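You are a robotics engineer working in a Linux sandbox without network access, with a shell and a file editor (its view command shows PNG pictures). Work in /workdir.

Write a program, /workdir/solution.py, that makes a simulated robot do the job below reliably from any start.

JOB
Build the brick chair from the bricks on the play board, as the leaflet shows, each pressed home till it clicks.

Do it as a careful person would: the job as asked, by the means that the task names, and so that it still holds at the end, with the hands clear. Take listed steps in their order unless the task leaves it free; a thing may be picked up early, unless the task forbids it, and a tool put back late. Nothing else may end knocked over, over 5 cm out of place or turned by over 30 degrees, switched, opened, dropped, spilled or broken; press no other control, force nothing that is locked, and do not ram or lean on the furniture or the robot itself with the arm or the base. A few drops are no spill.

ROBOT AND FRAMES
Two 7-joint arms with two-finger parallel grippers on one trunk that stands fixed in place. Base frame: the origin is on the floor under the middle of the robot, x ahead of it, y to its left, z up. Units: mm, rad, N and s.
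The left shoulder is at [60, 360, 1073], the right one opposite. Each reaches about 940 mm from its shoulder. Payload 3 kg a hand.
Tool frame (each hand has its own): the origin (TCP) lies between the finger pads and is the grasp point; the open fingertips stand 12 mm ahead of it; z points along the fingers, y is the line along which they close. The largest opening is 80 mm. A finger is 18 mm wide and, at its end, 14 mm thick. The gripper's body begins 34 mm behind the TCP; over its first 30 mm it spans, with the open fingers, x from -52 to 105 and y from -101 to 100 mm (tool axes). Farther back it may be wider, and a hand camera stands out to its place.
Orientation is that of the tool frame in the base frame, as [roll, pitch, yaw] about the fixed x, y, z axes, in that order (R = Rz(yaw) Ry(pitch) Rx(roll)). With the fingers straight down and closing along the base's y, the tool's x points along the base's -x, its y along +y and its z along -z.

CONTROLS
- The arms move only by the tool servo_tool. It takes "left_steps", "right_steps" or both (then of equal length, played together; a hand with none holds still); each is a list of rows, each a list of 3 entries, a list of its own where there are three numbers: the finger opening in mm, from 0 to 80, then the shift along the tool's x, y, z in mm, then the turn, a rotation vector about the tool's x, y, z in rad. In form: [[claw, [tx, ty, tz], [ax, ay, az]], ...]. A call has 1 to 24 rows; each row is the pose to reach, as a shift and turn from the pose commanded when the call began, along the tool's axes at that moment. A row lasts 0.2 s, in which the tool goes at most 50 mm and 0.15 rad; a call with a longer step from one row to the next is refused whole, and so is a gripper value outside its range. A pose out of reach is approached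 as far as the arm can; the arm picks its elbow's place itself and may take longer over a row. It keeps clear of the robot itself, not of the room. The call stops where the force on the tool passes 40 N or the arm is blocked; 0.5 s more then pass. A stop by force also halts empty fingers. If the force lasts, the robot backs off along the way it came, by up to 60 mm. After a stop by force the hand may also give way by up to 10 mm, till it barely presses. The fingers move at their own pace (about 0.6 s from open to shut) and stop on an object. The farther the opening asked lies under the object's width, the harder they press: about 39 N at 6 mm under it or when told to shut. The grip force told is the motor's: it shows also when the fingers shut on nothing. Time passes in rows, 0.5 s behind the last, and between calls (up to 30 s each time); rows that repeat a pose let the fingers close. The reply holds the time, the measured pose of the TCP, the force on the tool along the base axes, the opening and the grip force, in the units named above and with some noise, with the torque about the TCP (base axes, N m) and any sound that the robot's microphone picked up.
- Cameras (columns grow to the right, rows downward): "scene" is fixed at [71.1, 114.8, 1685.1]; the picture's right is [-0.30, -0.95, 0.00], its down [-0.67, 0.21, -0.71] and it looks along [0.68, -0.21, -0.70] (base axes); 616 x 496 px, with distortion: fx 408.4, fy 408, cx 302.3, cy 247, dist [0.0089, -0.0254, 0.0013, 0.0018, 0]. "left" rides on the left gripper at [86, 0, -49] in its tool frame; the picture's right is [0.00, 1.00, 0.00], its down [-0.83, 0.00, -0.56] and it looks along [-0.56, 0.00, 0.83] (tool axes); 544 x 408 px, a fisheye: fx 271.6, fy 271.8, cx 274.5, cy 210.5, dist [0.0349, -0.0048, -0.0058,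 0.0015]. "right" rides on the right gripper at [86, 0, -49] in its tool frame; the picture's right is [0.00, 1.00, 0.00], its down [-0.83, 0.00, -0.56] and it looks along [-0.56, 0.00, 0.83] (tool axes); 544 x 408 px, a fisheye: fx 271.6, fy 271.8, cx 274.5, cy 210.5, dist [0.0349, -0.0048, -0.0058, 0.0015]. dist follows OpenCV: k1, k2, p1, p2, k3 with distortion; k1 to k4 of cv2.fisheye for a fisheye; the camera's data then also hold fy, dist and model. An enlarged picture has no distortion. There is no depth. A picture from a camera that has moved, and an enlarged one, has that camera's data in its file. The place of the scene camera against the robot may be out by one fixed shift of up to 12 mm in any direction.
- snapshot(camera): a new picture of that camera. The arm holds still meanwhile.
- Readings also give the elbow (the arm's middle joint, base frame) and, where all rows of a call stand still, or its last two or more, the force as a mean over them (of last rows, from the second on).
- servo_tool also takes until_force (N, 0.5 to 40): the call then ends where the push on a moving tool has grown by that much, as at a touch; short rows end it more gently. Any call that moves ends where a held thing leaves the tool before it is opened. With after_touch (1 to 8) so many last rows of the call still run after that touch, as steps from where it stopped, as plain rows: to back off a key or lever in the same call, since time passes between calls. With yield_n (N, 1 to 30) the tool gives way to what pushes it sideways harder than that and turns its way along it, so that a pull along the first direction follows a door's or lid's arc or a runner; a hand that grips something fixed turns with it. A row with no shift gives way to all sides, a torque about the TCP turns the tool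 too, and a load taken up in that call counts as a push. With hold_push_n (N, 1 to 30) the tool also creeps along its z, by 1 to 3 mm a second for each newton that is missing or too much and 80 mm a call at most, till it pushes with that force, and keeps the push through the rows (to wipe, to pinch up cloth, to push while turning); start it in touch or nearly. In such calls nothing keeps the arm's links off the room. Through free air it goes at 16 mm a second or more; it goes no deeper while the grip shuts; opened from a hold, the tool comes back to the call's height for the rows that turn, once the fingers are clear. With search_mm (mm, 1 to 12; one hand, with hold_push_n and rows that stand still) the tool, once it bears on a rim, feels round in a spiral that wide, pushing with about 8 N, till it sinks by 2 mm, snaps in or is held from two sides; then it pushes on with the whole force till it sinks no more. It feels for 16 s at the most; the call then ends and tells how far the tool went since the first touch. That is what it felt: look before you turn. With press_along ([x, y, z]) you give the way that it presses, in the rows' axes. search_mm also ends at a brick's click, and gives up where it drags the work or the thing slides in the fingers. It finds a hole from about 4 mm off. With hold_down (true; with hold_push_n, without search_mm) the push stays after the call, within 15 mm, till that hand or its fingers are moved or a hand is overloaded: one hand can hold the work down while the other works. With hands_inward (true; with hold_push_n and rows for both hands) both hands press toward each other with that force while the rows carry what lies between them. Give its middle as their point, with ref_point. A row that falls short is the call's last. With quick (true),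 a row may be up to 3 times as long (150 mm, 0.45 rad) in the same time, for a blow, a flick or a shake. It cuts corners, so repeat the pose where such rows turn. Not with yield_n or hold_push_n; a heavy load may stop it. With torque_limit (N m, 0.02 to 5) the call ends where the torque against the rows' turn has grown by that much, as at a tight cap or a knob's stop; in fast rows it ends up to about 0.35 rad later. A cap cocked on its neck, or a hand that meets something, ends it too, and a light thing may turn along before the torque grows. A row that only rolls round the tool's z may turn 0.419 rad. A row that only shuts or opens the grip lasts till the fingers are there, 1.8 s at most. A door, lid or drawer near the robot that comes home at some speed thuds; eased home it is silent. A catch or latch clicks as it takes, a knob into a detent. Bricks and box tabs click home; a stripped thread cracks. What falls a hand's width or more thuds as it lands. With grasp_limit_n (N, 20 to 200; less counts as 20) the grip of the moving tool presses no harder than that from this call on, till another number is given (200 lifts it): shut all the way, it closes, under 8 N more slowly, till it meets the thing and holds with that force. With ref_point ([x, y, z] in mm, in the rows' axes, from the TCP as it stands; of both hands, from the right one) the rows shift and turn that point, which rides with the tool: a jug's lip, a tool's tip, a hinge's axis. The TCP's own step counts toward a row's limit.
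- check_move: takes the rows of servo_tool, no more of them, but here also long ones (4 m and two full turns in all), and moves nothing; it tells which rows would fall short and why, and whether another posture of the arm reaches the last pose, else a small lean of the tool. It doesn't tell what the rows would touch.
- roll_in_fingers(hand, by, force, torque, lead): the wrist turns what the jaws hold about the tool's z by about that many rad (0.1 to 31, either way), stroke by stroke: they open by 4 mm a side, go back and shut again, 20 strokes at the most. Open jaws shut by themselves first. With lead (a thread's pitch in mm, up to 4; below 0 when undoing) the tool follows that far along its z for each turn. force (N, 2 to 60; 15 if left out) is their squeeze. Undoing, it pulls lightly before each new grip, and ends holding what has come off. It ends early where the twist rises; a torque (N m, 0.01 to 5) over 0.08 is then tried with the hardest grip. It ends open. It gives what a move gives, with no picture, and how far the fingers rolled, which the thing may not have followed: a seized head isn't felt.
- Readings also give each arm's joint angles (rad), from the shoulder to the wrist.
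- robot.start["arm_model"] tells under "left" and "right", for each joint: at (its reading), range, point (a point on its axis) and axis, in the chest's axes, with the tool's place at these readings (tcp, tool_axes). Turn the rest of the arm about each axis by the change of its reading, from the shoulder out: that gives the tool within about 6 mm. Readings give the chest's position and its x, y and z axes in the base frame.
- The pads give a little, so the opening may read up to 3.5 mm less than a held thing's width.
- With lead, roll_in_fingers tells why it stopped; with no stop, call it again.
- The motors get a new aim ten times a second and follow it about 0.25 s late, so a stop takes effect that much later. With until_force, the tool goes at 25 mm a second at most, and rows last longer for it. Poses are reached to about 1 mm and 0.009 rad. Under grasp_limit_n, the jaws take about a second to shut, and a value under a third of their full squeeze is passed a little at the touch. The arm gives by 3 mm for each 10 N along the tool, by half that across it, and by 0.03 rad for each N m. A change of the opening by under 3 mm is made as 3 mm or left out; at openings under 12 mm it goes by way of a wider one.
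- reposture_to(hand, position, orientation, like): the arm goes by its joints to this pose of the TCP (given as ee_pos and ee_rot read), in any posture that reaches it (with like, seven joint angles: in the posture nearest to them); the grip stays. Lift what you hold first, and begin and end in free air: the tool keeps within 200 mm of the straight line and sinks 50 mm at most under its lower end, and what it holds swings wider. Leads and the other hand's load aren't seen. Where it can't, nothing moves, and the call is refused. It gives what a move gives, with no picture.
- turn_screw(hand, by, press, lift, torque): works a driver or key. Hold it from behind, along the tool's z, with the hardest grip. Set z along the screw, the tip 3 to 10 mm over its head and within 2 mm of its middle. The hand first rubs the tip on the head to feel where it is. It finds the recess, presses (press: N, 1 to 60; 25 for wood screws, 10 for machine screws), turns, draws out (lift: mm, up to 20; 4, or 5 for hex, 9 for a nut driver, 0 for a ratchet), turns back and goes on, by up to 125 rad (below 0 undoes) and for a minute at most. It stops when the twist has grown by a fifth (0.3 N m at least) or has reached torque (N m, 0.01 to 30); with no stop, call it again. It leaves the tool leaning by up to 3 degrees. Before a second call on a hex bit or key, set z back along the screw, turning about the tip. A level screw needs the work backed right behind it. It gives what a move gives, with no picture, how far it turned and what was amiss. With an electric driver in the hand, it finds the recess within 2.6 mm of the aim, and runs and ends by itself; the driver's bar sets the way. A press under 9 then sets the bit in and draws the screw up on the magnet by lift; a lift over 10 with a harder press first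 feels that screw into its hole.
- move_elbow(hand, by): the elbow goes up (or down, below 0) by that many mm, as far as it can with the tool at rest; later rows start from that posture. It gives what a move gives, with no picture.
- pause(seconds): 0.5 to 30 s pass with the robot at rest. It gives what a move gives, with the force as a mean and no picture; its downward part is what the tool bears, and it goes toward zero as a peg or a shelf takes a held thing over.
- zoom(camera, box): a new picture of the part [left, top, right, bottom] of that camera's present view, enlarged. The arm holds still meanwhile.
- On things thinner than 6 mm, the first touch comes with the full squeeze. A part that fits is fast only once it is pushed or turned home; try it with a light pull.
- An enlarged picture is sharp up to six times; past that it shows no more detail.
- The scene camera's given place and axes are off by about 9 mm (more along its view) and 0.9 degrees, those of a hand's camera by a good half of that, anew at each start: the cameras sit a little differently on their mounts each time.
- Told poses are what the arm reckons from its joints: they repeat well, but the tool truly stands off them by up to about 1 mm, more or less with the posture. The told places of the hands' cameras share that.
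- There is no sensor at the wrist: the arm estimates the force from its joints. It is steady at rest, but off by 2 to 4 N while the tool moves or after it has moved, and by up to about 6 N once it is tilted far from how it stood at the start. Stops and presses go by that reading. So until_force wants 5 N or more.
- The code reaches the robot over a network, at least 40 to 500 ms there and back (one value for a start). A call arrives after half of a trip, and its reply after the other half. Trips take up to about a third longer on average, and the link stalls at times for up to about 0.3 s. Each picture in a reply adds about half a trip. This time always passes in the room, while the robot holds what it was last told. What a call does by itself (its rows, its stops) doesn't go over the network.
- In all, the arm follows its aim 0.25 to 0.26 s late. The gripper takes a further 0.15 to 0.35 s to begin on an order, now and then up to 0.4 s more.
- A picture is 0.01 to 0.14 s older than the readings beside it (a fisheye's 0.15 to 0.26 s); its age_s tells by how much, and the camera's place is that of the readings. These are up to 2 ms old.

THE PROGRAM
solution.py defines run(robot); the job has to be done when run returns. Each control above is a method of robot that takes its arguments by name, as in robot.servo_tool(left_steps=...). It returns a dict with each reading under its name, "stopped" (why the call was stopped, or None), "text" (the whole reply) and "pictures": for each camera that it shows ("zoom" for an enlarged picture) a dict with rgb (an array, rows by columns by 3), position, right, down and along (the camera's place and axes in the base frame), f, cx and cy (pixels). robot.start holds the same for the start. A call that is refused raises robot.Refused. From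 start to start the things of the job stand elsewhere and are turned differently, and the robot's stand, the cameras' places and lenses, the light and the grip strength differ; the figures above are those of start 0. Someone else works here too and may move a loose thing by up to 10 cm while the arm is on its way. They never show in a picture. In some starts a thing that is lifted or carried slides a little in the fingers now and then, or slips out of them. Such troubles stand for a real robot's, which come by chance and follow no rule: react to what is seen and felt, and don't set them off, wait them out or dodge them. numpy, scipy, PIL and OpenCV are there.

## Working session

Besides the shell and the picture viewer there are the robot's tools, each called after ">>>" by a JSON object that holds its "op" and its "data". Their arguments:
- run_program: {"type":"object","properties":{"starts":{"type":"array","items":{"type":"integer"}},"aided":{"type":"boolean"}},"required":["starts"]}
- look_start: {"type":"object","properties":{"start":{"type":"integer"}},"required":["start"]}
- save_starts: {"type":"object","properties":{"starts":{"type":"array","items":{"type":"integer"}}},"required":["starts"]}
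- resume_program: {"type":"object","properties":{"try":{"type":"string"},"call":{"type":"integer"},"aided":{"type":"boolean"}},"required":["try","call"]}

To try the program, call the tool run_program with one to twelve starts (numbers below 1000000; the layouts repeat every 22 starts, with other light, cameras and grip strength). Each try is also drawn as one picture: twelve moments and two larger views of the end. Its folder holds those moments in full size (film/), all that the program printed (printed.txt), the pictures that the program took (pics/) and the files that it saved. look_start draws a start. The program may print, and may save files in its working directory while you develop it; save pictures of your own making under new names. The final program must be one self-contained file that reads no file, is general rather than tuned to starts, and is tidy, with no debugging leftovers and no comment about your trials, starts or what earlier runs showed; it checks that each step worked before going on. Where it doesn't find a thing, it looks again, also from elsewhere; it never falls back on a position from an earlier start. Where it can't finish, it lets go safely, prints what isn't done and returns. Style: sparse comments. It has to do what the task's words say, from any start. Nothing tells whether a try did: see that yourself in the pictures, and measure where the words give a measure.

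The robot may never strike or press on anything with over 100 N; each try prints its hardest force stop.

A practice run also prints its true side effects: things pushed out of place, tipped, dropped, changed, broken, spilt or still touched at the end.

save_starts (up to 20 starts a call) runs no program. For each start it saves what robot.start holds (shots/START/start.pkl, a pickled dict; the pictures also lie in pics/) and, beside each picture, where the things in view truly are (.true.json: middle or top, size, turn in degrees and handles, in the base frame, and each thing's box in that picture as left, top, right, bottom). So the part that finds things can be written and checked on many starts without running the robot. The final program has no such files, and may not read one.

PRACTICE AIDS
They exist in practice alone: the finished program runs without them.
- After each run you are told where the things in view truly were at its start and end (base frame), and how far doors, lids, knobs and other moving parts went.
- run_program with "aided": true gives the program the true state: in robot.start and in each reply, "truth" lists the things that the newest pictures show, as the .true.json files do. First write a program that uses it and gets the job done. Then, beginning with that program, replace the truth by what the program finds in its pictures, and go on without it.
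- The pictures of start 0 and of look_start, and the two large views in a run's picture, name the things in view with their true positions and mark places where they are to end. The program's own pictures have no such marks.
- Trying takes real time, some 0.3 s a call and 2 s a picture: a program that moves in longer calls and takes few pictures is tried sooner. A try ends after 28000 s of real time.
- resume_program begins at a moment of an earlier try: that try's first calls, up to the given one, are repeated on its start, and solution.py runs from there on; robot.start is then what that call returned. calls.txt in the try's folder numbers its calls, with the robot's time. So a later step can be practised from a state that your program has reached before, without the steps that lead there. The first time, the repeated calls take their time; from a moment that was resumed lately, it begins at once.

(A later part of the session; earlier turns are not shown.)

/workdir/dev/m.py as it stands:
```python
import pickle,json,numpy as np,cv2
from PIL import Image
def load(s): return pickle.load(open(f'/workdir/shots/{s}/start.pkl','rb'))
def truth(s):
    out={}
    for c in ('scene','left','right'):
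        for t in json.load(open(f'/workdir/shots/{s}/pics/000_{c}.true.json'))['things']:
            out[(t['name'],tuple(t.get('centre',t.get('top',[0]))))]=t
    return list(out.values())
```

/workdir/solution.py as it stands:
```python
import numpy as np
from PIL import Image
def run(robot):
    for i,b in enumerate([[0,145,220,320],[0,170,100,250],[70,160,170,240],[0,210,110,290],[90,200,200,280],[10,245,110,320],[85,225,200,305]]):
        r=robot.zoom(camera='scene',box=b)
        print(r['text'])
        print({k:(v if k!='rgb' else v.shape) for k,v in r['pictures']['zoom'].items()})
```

View /workdir/v/a.png

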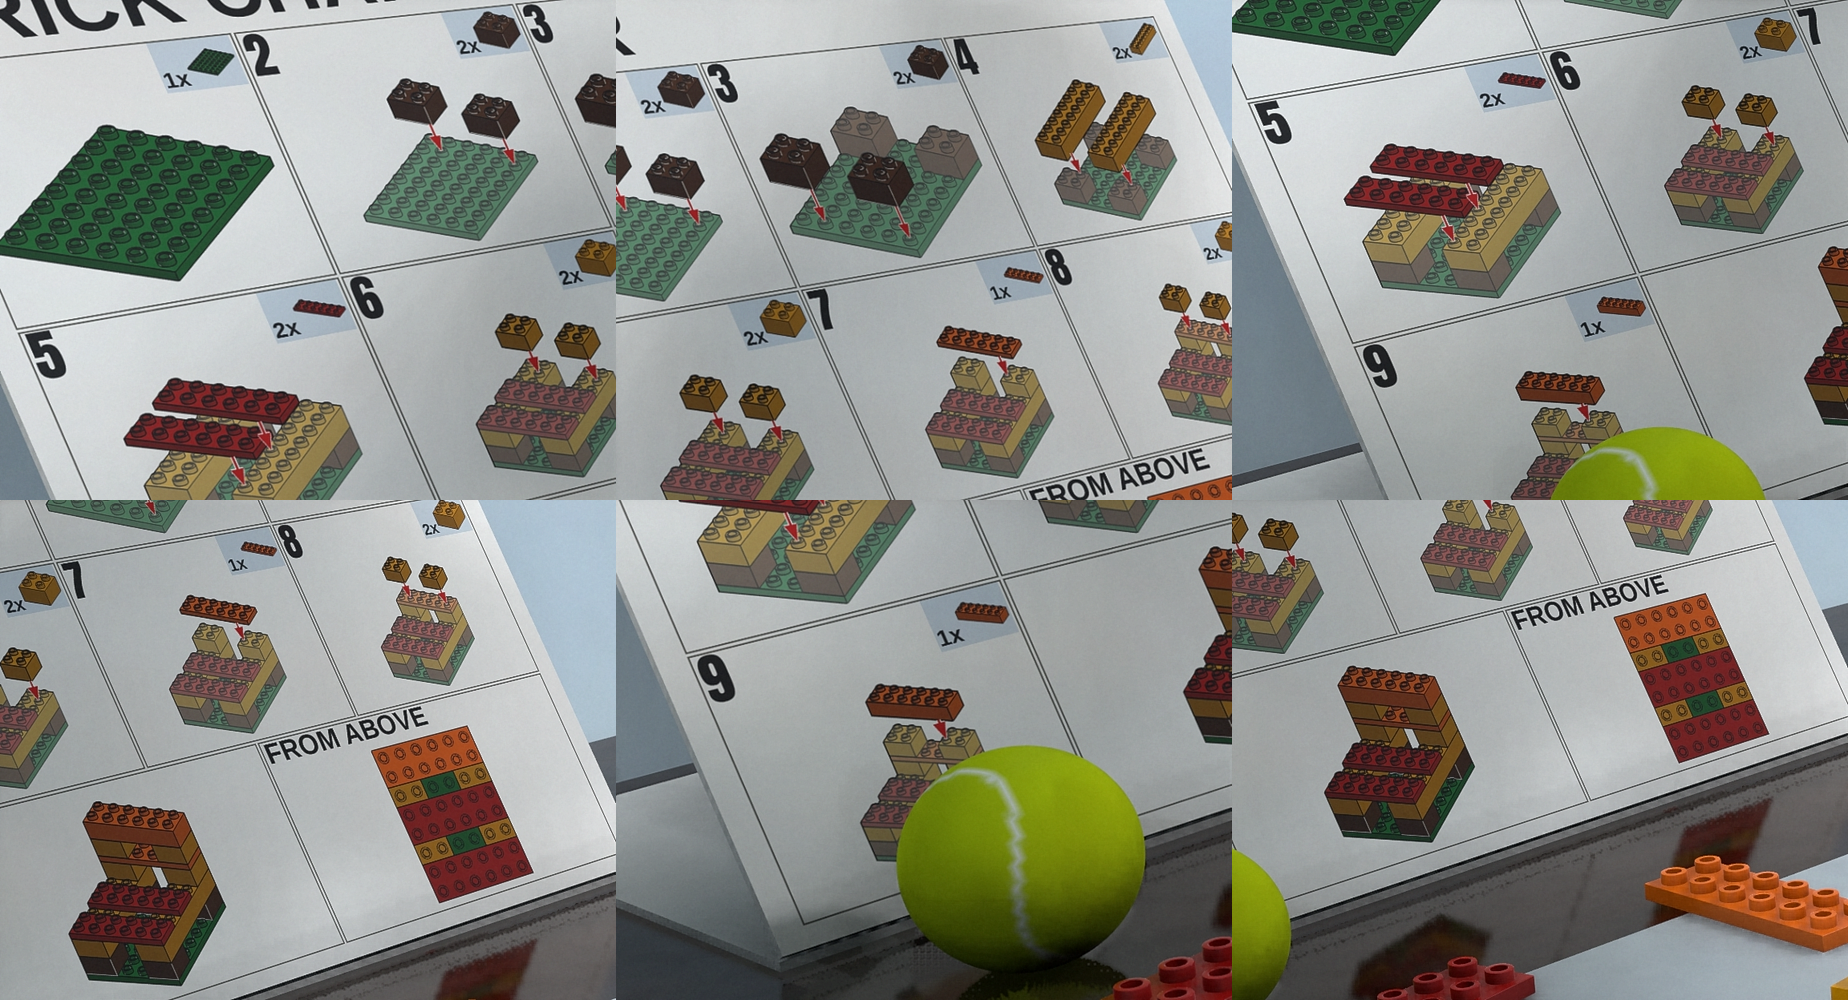

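```bash
cd /workdir; python3 -c "
import sys;sys.path.insert(0,'dev')
from m import *
from scipy.spatial.transform import Rotation as Ro
np.set_printoptions(precision=2,suppress=True,linewidth=200)
for s in range(40):
    d=load(s); o=[]
    for h in ('left','right'):
        p=d['pictures'][h]; R=Ro.from_euler('xyz',d[h+'_ee_rot']).as_matrix()
        o.append(f\"{np.round(R.T@(p['position']-d[h+'_ee_pos']))} al{R.T@p['along']} r{R.T@p['right']} {p['rgb'].shape[1::-1]} f{p['f']} {p.get('model')}\")
    print(s,' | '.join(o))
for s in range(22):
    T=[t for t in truth(s) if 'brick' in t['name'] or 'plate' in t['name']]
    P=np.array([t['centre'][:2] for t in T]); dl=np.linalg.norm(P-[60,360],axis=1); dr=np.linalg.norm(P-[60,-360],axis=1)
    m=np.minimum(dl,dr)
    print(s,'base',int(dl[0]),int(dr[0]),[(T[i]['name'].split()[0]+str(int(T[i]['size'][0])),int(m[i])) for i in np.argsort(-m) if m[i]>780], 'min',int(m.min()))
"
```

```text
0 [ 85.   0. -50.] al[-0.56 -0.    0.83] r[-0.  1.  0.] (544, 408) f271.6 fisheye | [ 86.  -0. -47.] al[-0.56 -0.    0.83] r[-0.  1.  0.] (544, 408) f271.6 fisheye
1 [ 85.  -1. -50.] al[-0.56  0.    0.83] r[ 0.  1. -0.] (544, 408) f271.6 fisheye | [ 86.  -0. -47.] al[-0.56  0.    0.83] r[0. 1. 0.] (544, 408) f271.6 fisheye
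2 [ 87.   0. -50.] al[-0.56  0.    0.83] r[ 0.  1. -0.] (544, 408) f271.6 fisheye | [ 85.   0. -47.] al[-0.56 -0.    0.83] r[-0.  1. -0.] (544, 408) f271.6 fisheye
3 [ 86.   1. -50.] al[-0.56 -0.    0.83] r[0. 1. 0.] (544, 408) f271.6 fisheye | [ 86.   0. -47.] al[-0.56 -0.    0.83] r[0. 1. 0.] (544, 408) f271.6 fisheye
4 [ 87.  -0. -50.] al[-0.56  0.    0.83] r[0. 1. 0.] (544, 408) f271.6 fisheye | [ 86.   0. -47.] al[-0.56 -0.    0.83] r[0. 1. 0.] (544, 408) f271.6 fisheye
5 [ 86.  -1. -50.] al[-0.56  0.    0.83] r[-0.  1. -0.] (544, 408) f271.6 fisheye | [ 86.  -0. -47.] al[-0.56  0.    0.83] r[ 0.  1. -0.] (544, 408) f271.6 fisheye
6 [ 85.  -0. -50.] al[-0.56 -0.    0.83] r[-0.  1. -0.] (544, 408) f271.6 fisheye | [ 86.  -0. -47.] al[-0.56 -0.    0.83] r[-0.  1.  0.] (544, 408) f271.6 fisheye
7 [ 86.   0. -50.] al[-0.56  0.    0.83] r[ 0.  1. -0.] (544, 408) f271.6 fisheye | [ 86.   0. -47.] al[-0.56  0.    0.83] r[0. 1. 0.] (544, 408) f271.6 fisheye
8 [ 86.  -1. -50.] al[-0.56 -0.    0.83] r[-0.  1.  0.] (544, 408) f271.6 fisheye | [ 86.  -0. -46.] al[-0.56 -0.    0.83] r[-0.  1.  0.] (544, 408) f271.6 fisheye
9 [ 87.   1. -50.] al[-0.56  0.    0.83] r[0. 1. 0.] (544, 408) f271.6 fisheye | [ 86.   0. -47.] al[-0.56  0.    0.83] r[ 0.  1. -0.] (544, 408) f271.6 fisheye
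10 [ 85.   0. -50.] al[-0.56  0.    0.83] r[-0.  1. -0.] (544, 408) f271.6 fisheye | [ 86.  -0. -47.] al[-0.56  0.    0.83] r[ 0.  1. -0.] (544, 408) f271.6 fisheye
11 [ 86.   1. -50.] al[-0.56  0.    0.83] r[ 0.  1. -0.] (544, 408) f271.6 fisheye | [ 86.   0. -47.] al[-0.56  0.    0.83] r[ 0.  1. -0.] (544, 408) f271.6 fisheye
12 [ 87.  -0. -50.] al[-0.56  0.    0.83] r[-0.  1. -0.] (544, 408) f271.6 fisheye | [ 86.   0. -47.] al[-0.56  0.    0.83] r[ 0.  1. -0.] (544, 408) f271.6 fisheye
13 [ 85.   0. -50.] al[-0.56 -0.    0.83] r[0. 1. 0.] (544, 408) f271.6 fisheye | [ 86.   0. -47.] al[-0.56 -0.    0.83] r[-0.  1.  0.] (544, 408) f271.6 fisheye
14 [ 86.   1. -50.] al[-0.56 -0.    0.83] r[-0.  1.  0.] (544, 408) f271.6 fisheye | [ 86.   0. -46.] al[-0.56 -0.    0.83] r[-0.  1.  0.] (544, 408) f271.6 fisheye
15 [ 85.   0. -50.] al[-0.56  0.    0.83] r[-0.  1. -0.] (544, 408) f271.6 fisheye | [ 86.  -0. -47.] al[-0.56  0.    0.83] r[ 0.  1. -0.] (544, 408) f271.6 fisheye
16 [ 86.  -1. -50.] al[-0.56  0.    0.83] r[ 0.  1. -0.] (544, 408) f271.6 fisheye | [ 85.  -0. -45.] al[-0.56  0.    0.83] r[0. 1. 0.] (544, 408) f271.6 fisheye
17 [ 86.  -1. -50.] al[-0.56  0.    0.83] r[-0.  1. -0.] (544, 408) f271.6 fisheye | [ 87.  -0. -46.] al[-0.56  0.    0.83] r[ 0.  1. -0.] (544, 408) f271.6 fisheye
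18 [ 85.   1. -50.] al[-0.56 -0.    0.83] r[-0.  1.  0.] (544, 408) f271.6 fisheye | [ 86.   0. -47.] al[-0.56 -0.    0.83] r[-0.  1.  0.] (544, 408) f271.6 fisheye
19 [ 86.   0. -50.] al[-0.56  0.    0.83] r[0. 1. 0.] (544, 408) f271.6 fisheye | [ 86.   0. -47.] al[-0.56 -0.    0.83] r[-0.  1. -0.] (544, 408) f271.6 fisheye
20 [ 86.  -0. -50.] al[-0.56 -0.    0.83] r[-0.  1.  0.] (544, 408) f271.6 fisheye | [ 86.   0. -47.] al[-0.56  0.    0.83] r[-0.  1. -0.] (544, 408) f271.6 fisheye
21 [ 85.  -0. -50.] al[-0.56 -0.    0.83] r[-0.  1. -0.] (544, 408) f271.6 fisheye | [ 86.  -0. -47.] al[-0.56 -0.    0.83] r[0. 1. 0.] (544, 408) f271.6 fisheye
22 [ 86.   1. -50.] al[-0.56  0.    0.83] r[0. 1. 0.] (544, 408) f271.6 fisheye | [ 86.   0. -47.] al[-0.56 -0.    0.83] r[-0.  1. -0.] (544, 408) f271.6 fisheye
23 [ 87.  -1. -50.] al[-0.56  0.    0.83] r[ 0.  1. -0.] (544, 408) f271.6 fisheye | [ 86.   0. -46.] al[-0.56  0.    0.83] r[ 0.  1. -0.] (544, 408) f271.6 fisheye
24 [ 86.  -1. -50.] al[-0.56  0.    0.83] r[-0.  1. -0.] (544, 408) f271.6 fisheye | [ 86.  -0. -47.] al[-0.56  0.    0.83] r[ 0.  1. -0.] (544, 408) f271.6 fisheye
25 [ 85.   1. -50.] al[-0.56 -0.    0.83] r[-0.  1.  0.] (544, 408) f271.6 fisheye | [ 86.  -0. -46.] al[-0.56 -0.    0.83] r[0. 1. 0.] (544, 408) f271.6 fisheye
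26 [ 86.  -1. -50.] al[-0.56 -0.    0.83] r[-0.  1. -0.] (544, 408) f271.6 fisheye | [ 86.   0. -47.] al[-0.56 -0.    0.83] r[-0.  1.  0.] (544, 408) f271.6 fisheye
27 [ 87.   0. -50.] al[-0.56  0.    0.83] r[ 0.  1. -0.] (544, 408) f271.6 fisheye | [ 86.   0. -46.] al[-0.56  0.    0.83] r[ 0.  1. -0.] (544, 408) f271.6 fisheye
28 [ 86.  -1. -50.] al[-0.56  0.    0.83] r[ 0.  1. -0.] (544, 408) f271.6 fisheye | [ 86.   0. -46.] al[-0.56  0.    0.83] r[ 0.  1. -0.] (544, 408) f271.6 fisheye
29 [ 85.   0. -50.] al[-0.56 -0.    0.83] r[-0.  1.  0.] (544, 408) f271.6 fisheye | [ 86.  -0. -47.] al[-0.56  0.    0.83] r[0. 1. 0.] (544, 408) f271.6 fisheye
30 [ 86.   1. -50.] al[-0.56  0.    0.83] r[ 0.  1. -0.] (544, 408) f271.6 fisheye | [ 86.  -0. -47.] al[-0.56 -0.    0.83] r[-0.  1. -0.] (544, 408) f271.6 fisheye
31 [ 85.  -0. -50.] al[-0.56  0.    0.83] r[ 0.  1. -0.] (544, 408) f271.6 fisheye | [ 86.  -0. -46.] al[-0.56  0.    0.83] r[ 0.  1. -0.] (544, 408) f271.6 fisheye
32 [ 86.  -1. -50.] al[-0.56 -0.    0.83] r[0. 1. 0.] (544, 408) f271.6 fisheye | [ 86.  -0. -47.] al[-0.56 -0.    0.83] r[0. 1. 0.] (544, 408) f271.6 fisheye
33 [ 85.  -0. -50.] al[-0.56  0.    0.83] r[-0.  1. -0.] (544, 408) f271.6 fisheye | [ 86.  -0. -46.] al[-0.56  0.    0.83] r[-0.  1. -0.] (544, 408) f271.6 fisheye
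34 [ 86.  -0. -50.] al[-0.56  0.    0.83] r[-0.  1. -0.] (544, 408) f271.6 fisheye | [ 87.  -0. -47.] al[-0.56  0.    0.83] r[-0.  1. -0.] (544, 408) f271.6 fisheye
35 [ 85.   0. -50.] al[-0.56  0.    0.83] r[ 0.  1. -0.] (544, 408) f271.6 fisheye | [ 86.  -0. -47.] al[-0.56  0.    0.83] r[0. 1. 0.] (544, 408) f271.6 fisheye
36 [ 86.  -0. -50.] al[-0.56  0.    0.83] r[0. 1. 0.] (544, 408) f271.6 fisheye | [ 87.  -0. -47.] al[-0.56  0.    0.83] r[0. 1. 0.] (544, 408) f271.6 fisheye
37 [ 85.  -1. -50.] al[-0.56  0.    0.83] r[0. 1. 0.] (544, 408) f271.6 fisheye | [ 86.  -0. -47.] al[-0.56 -0.    0.83] r[-0.  1. -0.] (544, 408) f271.6 fisheye
38 [ 85.  -0. -50.] al[-0.56  0.    0.83] r[ 0.  1. -0.] (544, 408) f271.6 fisheye | [ 86.  -0. -47.] al[-0.56  0.    0.83] r[ 0.  1. -0.] (544, 408) f271.6 fisheye
39 [ 85.   0. -50.] al[-0.56  0.    0.83] r[0. 1. 0.] (544, 408) f271.6 fisheye | [ 86.  -0. -46.] al[-0.56  0.    0.83] r[0. 1. 0.] (544, 408) f271.6 fisheye
0 base 625 564 [('yellow128', 814)] min 451
1 base 524 602 [] min 358
2 base 705 631 [('yellow128', 831)] min 454
3 base 798 594 [('red96', 869), ('yellow128', 823), ('yellow128', 785)] min 466
4 base 646 615 [('yellow32', 834), ('yellow128', 802)] min 404
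5 base 803 630 [('yellow128', 869), ('red96', 819), ('yellow32', 792), ('brown32', 783), ('brown32', 783)] min 476
6 base 739 630 [('yellow128', 893), ('yellow128', 847)] min 526
7 base 722 634 [('red96', 883), ('yellow128', 824)] min 485
8 base 740 603 [('yellow128', 796)] min 476
9 base 677 553 [('yellow128', 810)] min 458
10 base 694 586 [('yellow128', 801)] min 447
11 base 688 568 [] min 500
12 base 695 625 [('brown32', 871), ('yellow128', 848), ('yellow32', 815)] min 466
13 base 759 602 [('brown32', 820), ('brown32', 788), ('yellow32', 782)] min 515
14 base 731 688 [('yellow128', 823), ('yellow32', 817), ('orange96', 792)] min 515
15 base 646 727 [('yellow128', 872), ('yellow32', 868), ('brown32', 819)] min 458
16 base 706 684 [('yellow128', 866), ('yellow32', 854), ('yellow32', 810)] min 441
17 base 646 617 [('yellow128', 788)] min 434
18 base 668 743 [('yellow32', 889), ('yellow128', 870), ('brown32', 845), ('brown32', 785)] min 403
19 base 946 897 [('green96', 897), ('yellow128', 807), ('brown32', 795)] min 573
20 base 773 617 [('yellow128', 799), ('yellow32', 784)] min 477
21 base 794 625 [('yellow128', 854), ('brown32', 821), ('yellow32', 796)] min 478
```

```bash
cd /workdir; cat > dev/lib0.py <<'E'
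import numpy as np, pickle, time
from scipy.spatial.transform import Rotation as Ro
np.set_printoptions(precision=2,suppress=True,linewidth=200)
def mk(R,p):
    T=np.eye(4);T[:3,:3]=R;T[:3,3]=p;return T
def down(p,yaw):
    return mk(Ro.from_euler('z',yaw).as_matrix()@np.diag([-1.,1,-1]),p)
class B:
    def __init__(s,robot):
        s.r=robot;s.last=robot.start;s.gap={'left':80,'right':80};s.log=open('log.txt','w');s.shots=[];s.n=0
    def say(s,*a):
        print(*a,file=s.log,flush=True)
    def call(s,name,**k):
        r=getattr(s.r,name)(**k);s.n+=1
        if 'left_ee_pos' in r or 'right_ee_pos' in r: s.last={**s.last,**r}
        s.say('#',s.n,name,{a:b for a,b in k.items() if 'steps' not in a},'\n'+r['text'] if s.n<s.verbose else '',list(r.get('pictures',{})))
        return r
    verbose=1000
    def T(s,h):
        return mk(Ro.from_euler('xyz',s.last[h+'_ee_rot']).as_matrix(),s.last[h+'_ee_pos'])
    def move(s,h,T,gap=None,step=40,turn=.14,hold=1,**k):
        if gap is not None:s.gap[h]=gap
        while True:
            D=np.linalg.inv(s.T(h))@T;t=D[:3,3];w=Ro.from_matrix(D[:3,:3]).as_rotvec()
            n=int(max(1,np.ceil(np.linalg.norm(t)/step),np.ceil(np.linalg.norm(w)/turn)))
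            m=min(n,24-hold)
            rows=[[s.gap[h],(t*i/n).tolist(),(w*i/n).tolist()] for i in range(1,m+1)]
            rows+=rows[-1:]*hold
            r=s.call('servo_tool',**{h+'_steps':rows},**k)
            if m==n or r['stopped']: break
        D=np.linalg.inv(T)@s.T(h)
        s.say('   err',D[:3,3],Ro.from_matrix(D[:3,:3]).as_rotvec()*1000,'F',r.get(h+'_force'),'gap',r.get(h+'_finger_gap'),r['stopped'])
        return r
    def grip(s,h,gap,**k):
        s.gap[h]=gap
        return s.call('servo_tool',**{h+'_steps':[[gap,[0,0,0],[0,0,0]]]},**k)
    def shot(s,h,box=None,tag=''):
        r=s.call('snapshot',camera=h) if box is None else s.call('zoom',camera=h,box=box)
        p=r['pictures'][h if box is None else 'zoom']
        s.shots.append(dict(p,hand=h,tool=s.T(h) if h!='scene' else None,tag=tag,truth=r.get('truth'),gap=s.last.get(h+'_finger_gap')))
        return p
    def dump(s):
        pickle.dump(s.shots,open('shots.pkl','wb'))
E
cat dev/lib0.py > solution.py; cat >> solution.py <<'E'
def run(robot):
    b=B(robot);h='right'
    tr=robot.start['truth'];b.say(tr)
    base=[t for t in tr if 'base plate' in t['name']][0]
    c=np.array(base['centre']);yaw=np.radians(base['yaw'])
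    b.move(h,down([c[0],c[1],960],yaw))
    b.shot(h);b.shot(h,[172,100,372,250])
    b.move(h,down([c[0],c[1],880],yaw))
    b.shot(h);b.shot(h,[130,120,420,340]);b.shot(h,[100,250,444,408]);b.shot(h,[0,0,544,408])
    b.grip(h,32);b.shot(h);b.shot(h,[180,270,370,408])
    b.grip(h,0);b.shot(h);b.shot(h,[180,270,370,408])
    b.grip(h,80)
    br=min([t for t in tr if 'brown' in t['name']],key=lambda t:np.linalg.norm(np.array(t['centre'])-c))
    p=np.array(br['centre']);y=np.radians(br['yaw']);y=(y+np.pi/4)%(np.pi/2)-np.pi/4
    b.move(h,down([p[0],p[1],870],y),gap=50)
    b.shot(h);b.shot(h,[200,180,350,300])
    b.move(h,down([p[0],p[1],789+12+7],y),step=20)
    b.move(h,down([p[0],p[1],789+12+7],y),step=20)
    b.grip(h,0);b.shot(h)
    b.move(h,down([p[0],p[1],870],y))
    b.shot(h);b.shot(h,[190,270,360,408])
    Rz=Ro.from_euler('z',yaw).as_matrix()
    q=c+Rz@[32,48,0]
    b.move(h,down([q[0],q[1],789+6.4+19+20],yaw))
    b.move(h,down([q[0],q[1],789+6.4+19+20],yaw))
    b.shot(h);b.shot(h,[130,200,420,408])
    b.move(h,down([q[0],q[1],789+6.4+19-3],yaw),step=3,until_force=8)
    b.call('pause',seconds=.5)
    b.shot(h,[130,200,420,408])
    b.call('servo_tool',right_steps=[[0,[0,0,0],[0,0,0]]]*8,hold_push_n=25,search_mm=4)
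    b.shot(h,[130,200,420,408])
    b.grip(h,45)
    b.move(h,down([q[0],q[1],880],yaw))
    b.shot(h);b.shot(h,[130,120,420,340])
    b.dump()
E
```

```text
(no output)
```

>>> {"op": "run_program", "data": {"starts": [4], "aided": true}}

```text
start 4: the program ran to its end; ended at 48 s after 38 calls; force stops 0; side effects: none; picture: runs/004_start4/film.png
truly, at the start (base frame, mm): green base plate middle [578.0, -27.0, 794.0], turned -46.0 degrees; brown two-by-two brick middle [503.0, 42.0, 801.0], turned -131.0 degrees; brown two-by-two brick middle [473.0, -15.0, 801.0], turned -150.0 degrees; brown two-by-two brick middle [650.0, 185.0, 801.0], turned 64.0 degrees; brown two-by-two brick middle [722.0, 155.0, 801.0], turned 41.0 degrees; yellow two-by-eight brick middle [820.0, -101.0, 801.0], turned 156.0 degrees; yellow two-by-eight brick middle [638.0, 97.0, 801.0], turned 132.0 degrees; red two-by-six building plate middle [530.0, 252.0, 794.0], turned 27.0 degrees; red two-by-six building plate middle [612.0, 239.0, 794.0], turned -137.0 degrees; yellow two-by-two brick middle [773.0, -156.0, 801.0], turned 16.0 degrees; yellow two-by-two brick middle [562.0, 162.0, 801.0], turned 73.0 degrees; orange two-by-six building plate middle [376.0, 107.0, 794.0], turned -72.0 degrees; yellow two-by-two brick middle [735.0, -45.0, 801.0], turned -168.0 degrees; yellow two-by-two brick middle [827.0, 30.0, 801.0], turned -141.0 degrees; orange two-by-six brick middle [459.0, 117.0, 801.0], turned -47.0 degrees; tennis ball middle [663.0, 388.0, 813.0], turned -48.0 degrees
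truly, at the end (base frame, mm): green base plate middle [579.0, -27.0, 794.0], turned -46.0 degrees; brown two-by-two brick middle [636.0, -17.0, 808.0], turned -135.0 degrees; brown two-by-two brick middle [473.0, -15.0, 801.0], turned -150.0 degrees; brown two-by-two brick middle [650.0, 185.0, 801.0], turned 64.0 degrees; brown two-by-two brick middle [722.0, 155.0, 801.0], turned 41.0 degrees; yellow two-by-eight brick middle [820.0, -100.0, 801.0], turned 156.0 degrees; yellow two-by-eight brick middle [638.0, 97.0, 801.0], turned 132.0 degrees; red two-by-six building plate middle [530.0, 252.0, 794.0], turned 27.0 degrees; red two-by-six building plate middle [612.0, 239.0, 794.0], turned -137.0 degrees; yellow two-by-two brick middle [773.0, -156.0, 801.0], turned 16.0 degrees; yellow two-by-two brick middle [562.0, 162.0, 801.0], turned 73.0 degrees; orange two-by-six building plate middle [376.0, 107.0, 794.0], turned -72.0 degrees; yellow two-by-two brick middle [735.0, -45.0, 801.0], turned -168.0 degrees; yellow two-by-two brick middle [827.0, 30.0, 801.0], turned -141.0 degrees; orange two-by-six brick middle [459.0, 117.0, 801.0], turned -47.0 degrees; play board middle [645.0, 40.0, 784.0], turned -46.0 degrees
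```

```bash
cd /workdir/runs/004_start4; ls . pics; sed -n '2,26p' log.txt | cut -c1-300; echo ......; grep -A3 -E '^#|err' log.txt | grep -E '^#|err' | cut -c1-200; awk '/^# 30 /,/^# 35 /' log.txt | grep -v -E 'left_|chest|elbow|joint'
```

```text
.:
calls.txt
film
film.png
log.txt
pics
printed.txt
shots.pkl
solution.py

pics:
000_left.json
000_left.png
000_right.json
000_right.png
000_scene.json
000_scene.png
002_right.json
002_right.png
003_zoom.json
003_zoom.png
005_right.json
005_right.png
006_zoom.json
006_zoom.png
007_zoom.json
007_zoom.png
008_zoom.json
008_zoom.png
011_right.json
011_right.png
012_zoom.json
012_zoom.png
014_right.json
014_right.png
015_zoom.json
015_zoom.png
019_right.json
019_right.png
020_zoom.json
020_zoom.png
025_right.json
025_right.png
027_right.json
027_right.png
028_zoom.json
028_zoom.png
031_right.json
031_right.png
032_zoom.json
032_zoom.png
036_zoom.json
036_zoom.png
039_zoom.json
039_zoom.png
042_right.json
042_right.png
043_zoom.json
043_zoom.png
# 1 servo_tool {} 
clock: 2.0
left_ee_pos: [571.0, 204.6, 1108.5]
left_ee_rot: [-3.141, 0.0, -3.14]
left_force: [-0.1, 0.6, 0.5]
left_torque: [0.03, 0.0, 0.02]
left_finger_gap: 79.9
left_gripper_force: 0.0
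left_joint angles: [0.162, -0.066, 0.129, 2.049, 0.01, 1.159, 0.29]
left_elbow: [118.0, 340.1, 1394.1]
right_ee_pos: [577.3, -27.2, 960.0]
right_ee_rot: [3.141, -0.002, 2.339]
right_force: [-0.4, -1.9, 1.2]
right_torque: [0.2, -0.02, 0.07]
right_finger_gap: 79.9
right_gripper_force: 0.0
right_joint angles: [0.403, 0.326, 0.18, 1.937, -0.072, 0.885, 1.422]
right_elbow: [217.9, -277.2, 1345.9]
right joints allow a turn about the tool's z of: [0.698, -5.585]
chest position: [0.3, 0.0, 1073.0]
chest axes: [[1.0, 0.0001, 0.0], [-0.0001, 1.0, 0.0], [0.0, 0.0, 1.0]] []
   err [ 0.34 -0.64  0.  ] [-0.59  2.   -0.26] F [-0.4, -1.9, 1.2] gap 79.9 None
# 2 snapshot {'camera': 'right'} 
taken ['right']
# 3 zoom {'camera': 'right', 'box': [172, 100, 372, 250]} 
......
# 1 servo_tool {} 
   err [ 0.34 -0.64  0.  ] [-0.59  2.   -0.26] F [-0.4, -1.9, 1.2] gap 79.9 None
# 2 snapshot {'camera': 'right'} 
# 3 zoom {'camera': 'right', 'box': [172, 100, 372, 250]} 
# 4 servo_tool {} 
   err [-0.92 -0.05  0.2 ] [-2.6  -3.   -2.26] F [-0.5, 0.1, 0.9] gap 79.9 None
# 5 snapshot {'camera': 'right'} 
# 6 zoom {'camera': 'right', 'box': [130, 120, 420, 340]} 
# 7 zoom {'camera': 'right', 'box': [100, 250, 444, 408]} 
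# 8 zoom {'camera': 'right', 'box': [0, 0, 544, 408]} 
# 9 servo_tool {} 
# 10 snapshot {'camera': 'right'} 
# 11 zoom {'camera': 'right', 'box': [180, 270, 370, 408]} 
# 12 servo_tool {} 
# 13 snapshot {'camera': 'right'} 
# 14 zoom {'camera': 'right', 'box': [180, 270, 370, 408]} 
# 15 servo_tool {} 
# 16 servo_tool {} 
   err [0.69 0.33 0.  ] [1.59 2.   4.01] F [2.3, -0.8, 0.7] gap 50.0 None
# 17 snapshot {'camera': 'right'} 
# 18 zoom {'camera': 'right', 'box': [200, 180, 350, 300]} 
# 19 servo_tool {} 
   err [-0.42 -0.03  0.  ] [ 3.6   1.99 -3.  ] F [-0.7, -1.7, 1.8] gap 50.0 None
# 20 servo_tool {} 
   err [-0.36  0.05  0.  ] [-1.58 -5.    5.  ] F [-0.6, -1.5, 1.7] gap 50.0 None
# 21 servo_tool {} 
# 22 snapshot {'camera': 'right'} 
# 23 servo_tool {} 
   err [-0.29  0.12 -0.3 ] [-1.59  2.   -4.99] F [0.5, -1.4, 1.5] gap 30.9 None
# 24 snapshot {'camera': 'right'} 
# 25 zoom {'camera': 'right', 'box': [190, 270, 360, 408]} 
# 26 servo_tool {} 
   err [-0.06 -0.55  0.4 ] [-1.6   2.    3.74] F [1.2, -1.0, 0.2] gap 30.9 None
# 27 servo_tool {} 
   err [0.81 0.56 0.3 ] [ 3.59 -0.   -1.26] F [1.3, -0.7, 0.2] gap 30.9 None
# 28 snapshot {'camera': 'right'} 
# 29 zoom {'camera': 'right', 'box': [130, 200, 420, 408]} 
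# 30 servo_tool {'until_force': 8} 
   err [-0.53  0.52 -6.1 ] [ 3.59 -0.   -1.26] F [0.5, -1.1, 2.3] gap 30.9 stopped in row 9 (right hand): the force on the tool changed by as much as was asked; the commanded pose now lies on the row'
# 31 pause {'seconds': 0.5} 
# 32 zoom {'camera': 'right', 'box': [130, 200, 420, 408]} 
# 33 servo_tool {'hold_push_n': 25, 'search_mm': 4} 
# 34 zoom {'camera': 'right', 'box': [130, 200, 420, 408]} 
# 35 servo_tool {} 
# 36 servo_tool {} 
   err [-1.28 -1.45  4.3 ] [ 6.59  0.05 15.74] F [-0.1, -1.3, 0.9] gap 44.9 None
# 37 snapshot {'camera': 'right'} 
# 38 zoom {'camera': 'right', 'box': [130, 120, 420, 340]} 
# 30 servo_tool {'until_force': 8} 
clock: 25.2
right_ee_pos: [635.5, -16.7, 817.5]
right_ee_rot: [-3.138, 0.0, 2.34]
right_force: [0.5, -1.1, 2.3]
right_torque: [0.14, 0.11, 0.19]
right_finger_gap: 30.9
right_gripper_force: 36.5
stopped in row 9 (right hand): the force on the tool changed by as much as was asked; the commanded pose now lies on the row's line, as far along as the tool got []
   err [-0.53  0.52 -6.1 ] [ 3.59 -0.   -1.26] F [0.5, -1.1, 2.3] gap 30.9 stopped in row 9 (right hand): the force on the tool changed by as much as was asked; the commanded pose now lies on the row's line, as far along as the tool got
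# 31 pause {'seconds': 0.5} 
clock: 26.4
right_ee_pos: [635.5, -16.6, 817.5]
right_ee_rot: [-3.138, 0.0, 2.34]
right_force: [0.5, -1.1, 2.1]
right_mean force: [0.48, -1.08, 2.22]
right_torque: [0.12, 0.12, 0.18]
right_finger_gap: 30.9
right_gripper_force: 36.4
# 32 zoom {'camera': 'right', 'box': [130, 200, 420, 408]} 
1.39 times; it has an f, cx and cy of its own ['zoom']
# 33 servo_tool {'hold_push_n': 25, 'search_mm': 4} 
clock: 43.9
right_ee_pos: [636.4, -16.7, 815.6]
right_ee_rot: [3.136, 0.002, 2.35]
right_force: [-0.1, 0.5, 8.4]
right_mean force: [0.45, -1.3, 8.71]
right_torque: [0.2, 0.26, 0.11]
right_finger_gap: 30.9
right_gripper_force: 37.0
the right tool went since the first touch: [0.3, -0.5, -1.9]
# 34 zoom {'camera': 'right', 'box': [130, 200, 420, 408]} 
1.39 times; it has an f, cx and cy of its own ['zoom']
# 35 servo_tool {} 
```

```bash
cd /workdir; cat >> dev/m.py <<'E'
def sheet(ims,cols=3,out='/workdir/v/a.png',gain=1.0,scale=1.0):
    ims=[cv2.resize(i,None,fx=scale,fy=scale,interpolation=cv2.INTER_AREA) if scale!=1 else i for i in ims]
    H=max(i.shape[0] for i in ims);W=max(i.shape[1] for i in ims)
    rows=-(-len(ims)//cols);S=np.zeros((rows*H,cols*W,3),np.uint8)
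    for k,i in enumerate(ims):
        S[k//cols*H:k//cols*H+i.shape[0],k%cols*W:k%cols*W+i.shape[1]]=np.clip(i[...,:3]*gain,0,255) if i.ndim==3 else i[...,None]
    Image.fromarray(S).save(out)
E
python3 -c "
import sys;sys.path.insert(0,'dev')
from m import *
S=pickle.load(open('runs/004_start4/shots.pkl','rb'))
for i,p in enumerate(S): print(i,p['rgb'].shape,p['position'],p['along'],p['f'],p['cx'],p['cy'],p.get('model'))
sheet([S[i]['rgb'] for i in (0,1,2,3,4,5,7,9,11)],gain=1.3)
sheet([S[i]['rgb'] for i in (12,14,16,17,18,20)],gain=1.3,out='v/b.png')
"; sed -n '/^# 35 /,$p' runs/004_start4/log.txt | grep -v -E 'left_|chest|elbow|joint'
```

```text
0 (408, 544, 3) [ 517.7   34.5 1007.5] [ 0.3915 -0.4026 -0.8274] 271.6 274.5 210.5 fisheye
1 (544, 544, 3) [ 517.8   34.2 1007.5] [ 0.3917 -0.4022 -0.8275] 671.0 279.1 371.0 None
2 (408, 544, 3) [518.5  34.3 926.6] [ 0.3958 -0.4052 -0.8242] 271.6 274.5 210.5 fisheye
3 (544, 544, 3) [518.5  34.3 926.6] [ 0.3958 -0.4052 -0.8242] 428.9 270.7 231.6 None
4 (544, 544, 3) [518.5  34.3 926.7] [ 0.3958 -0.4052 -0.8242] 301.5 277.3 92.8 None
5 (544, 544, 3) [518.5  34.3 926.7] [ 0.3957 -0.4052 -0.8242] 126.8 271.8 271.8 None
6 (408, 544, 3) [518.5  34.3 926.6] [ 0.3957 -0.4052 -0.8242] 271.6 274.5 210.5 fisheye
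7 (544, 544, 3) [518.5  34.3 926.6] [ 0.3957 -0.4052 -0.8242] 619.7 270.2 -79.8 None
8 (408, 544, 3) [518.5  34.3 926.6] [ 0.3957 -0.4052 -0.8242] 271.6 274.5 210.5 fisheye
9 (544, 544, 3) [518.5  34.3 926.7] [ 0.3957 -0.4052 -0.8242] 619.7 270.2 -79.8 None
10 (408, 544, 3) [438.3  99.  917.5] [ 0.4218 -0.3715 -0.8271] 271.6 274.5 210.5 fisheye
11 (544, 544, 3) [438.4  99.  917.5] [ 0.4217 -0.3713 -0.8273] 929.8 269.8 163.2 None
12 (408, 544, 3) [438.2  98.6 854.8] [ 0.4277 -0.3733 -0.8233] 271.6 274.5 210.5 fisheye
13 (408, 544, 3) [437.9  98.  917.4] [ 0.4279 -0.3654 -0.8267] 271.6 274.5 210.5 fisheye
14 (544, 544, 3) [437.9  98.1 917.4] [ 0.4281 -0.3652 -0.8267] 699.2 270.0 -121.6 None
15 (408, 544, 3) [574.5  46.  881.2] [ 0.391  -0.4058 -0.8261] 271.6 274.5 210.5 fisheye
16 (544, 544, 3) [574.5  46.  881.3] [ 0.3911 -0.4057 -0.8261] 378.0 270.7 94.6 None
17 (544, 544, 3) [575.7  45.4 864.6] [ 0.3913 -0.4061 -0.8257] 378.0 270.7 94.6 None
18 (544, 544, 3) [575.6  44.6 862.5] [ 0.4003 -0.398  -0.8255] 378.0 270.7 94.6 None
19 (408, 544, 3) [576.1  44.6 922.7] [ 0.3812 -0.4139 -0.8267] 271.6 274.5 210.5 fisheye
20 (544, 544, 3) [576.1  44.6 922.6] [ 0.3811 -0.414  -0.8267] 428.9 270.7 231.6 None
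# 35 servo_tool {} 
clock: 45.9
right_ee_pos: [636.4, -16.9, 815.5]
right_ee_rot: [3.136, 0.002, 2.35]
right_force: [-0.4, -2.0, 1.2]
right_mean force: [-0.32, -2.08, 1.42]
right_torque: [0.21, 0.16, 0.1]
right_finger_gap: 44.9
right_gripper_force: 0.1
# 36 servo_tool {} 
clock: 47.2
right_ee_pos: [634.6, -18.6, 875.7]
right_ee_rot: [-3.135, 0.0, 2.323]
right_force: [-0.1, -1.3, 0.9]
right_torque: [0.15, 0.01, 0.1]
right_finger_gap: 44.9
right_gripper_force: 0.1
   err [-1.28 -1.45  4.3 ] [ 6.59  0.05 15.74] F [-0.1, -1.3, 0.9] gap 44.9 None
# 37 snapshot {'camera': 'right'} 
taken ['right']
# 38 zoom {'camera': 'right', 'box': [130, 120, 420, 340]} 
1.58 times; it has an f, cx and cy of its own ['zoom']
```

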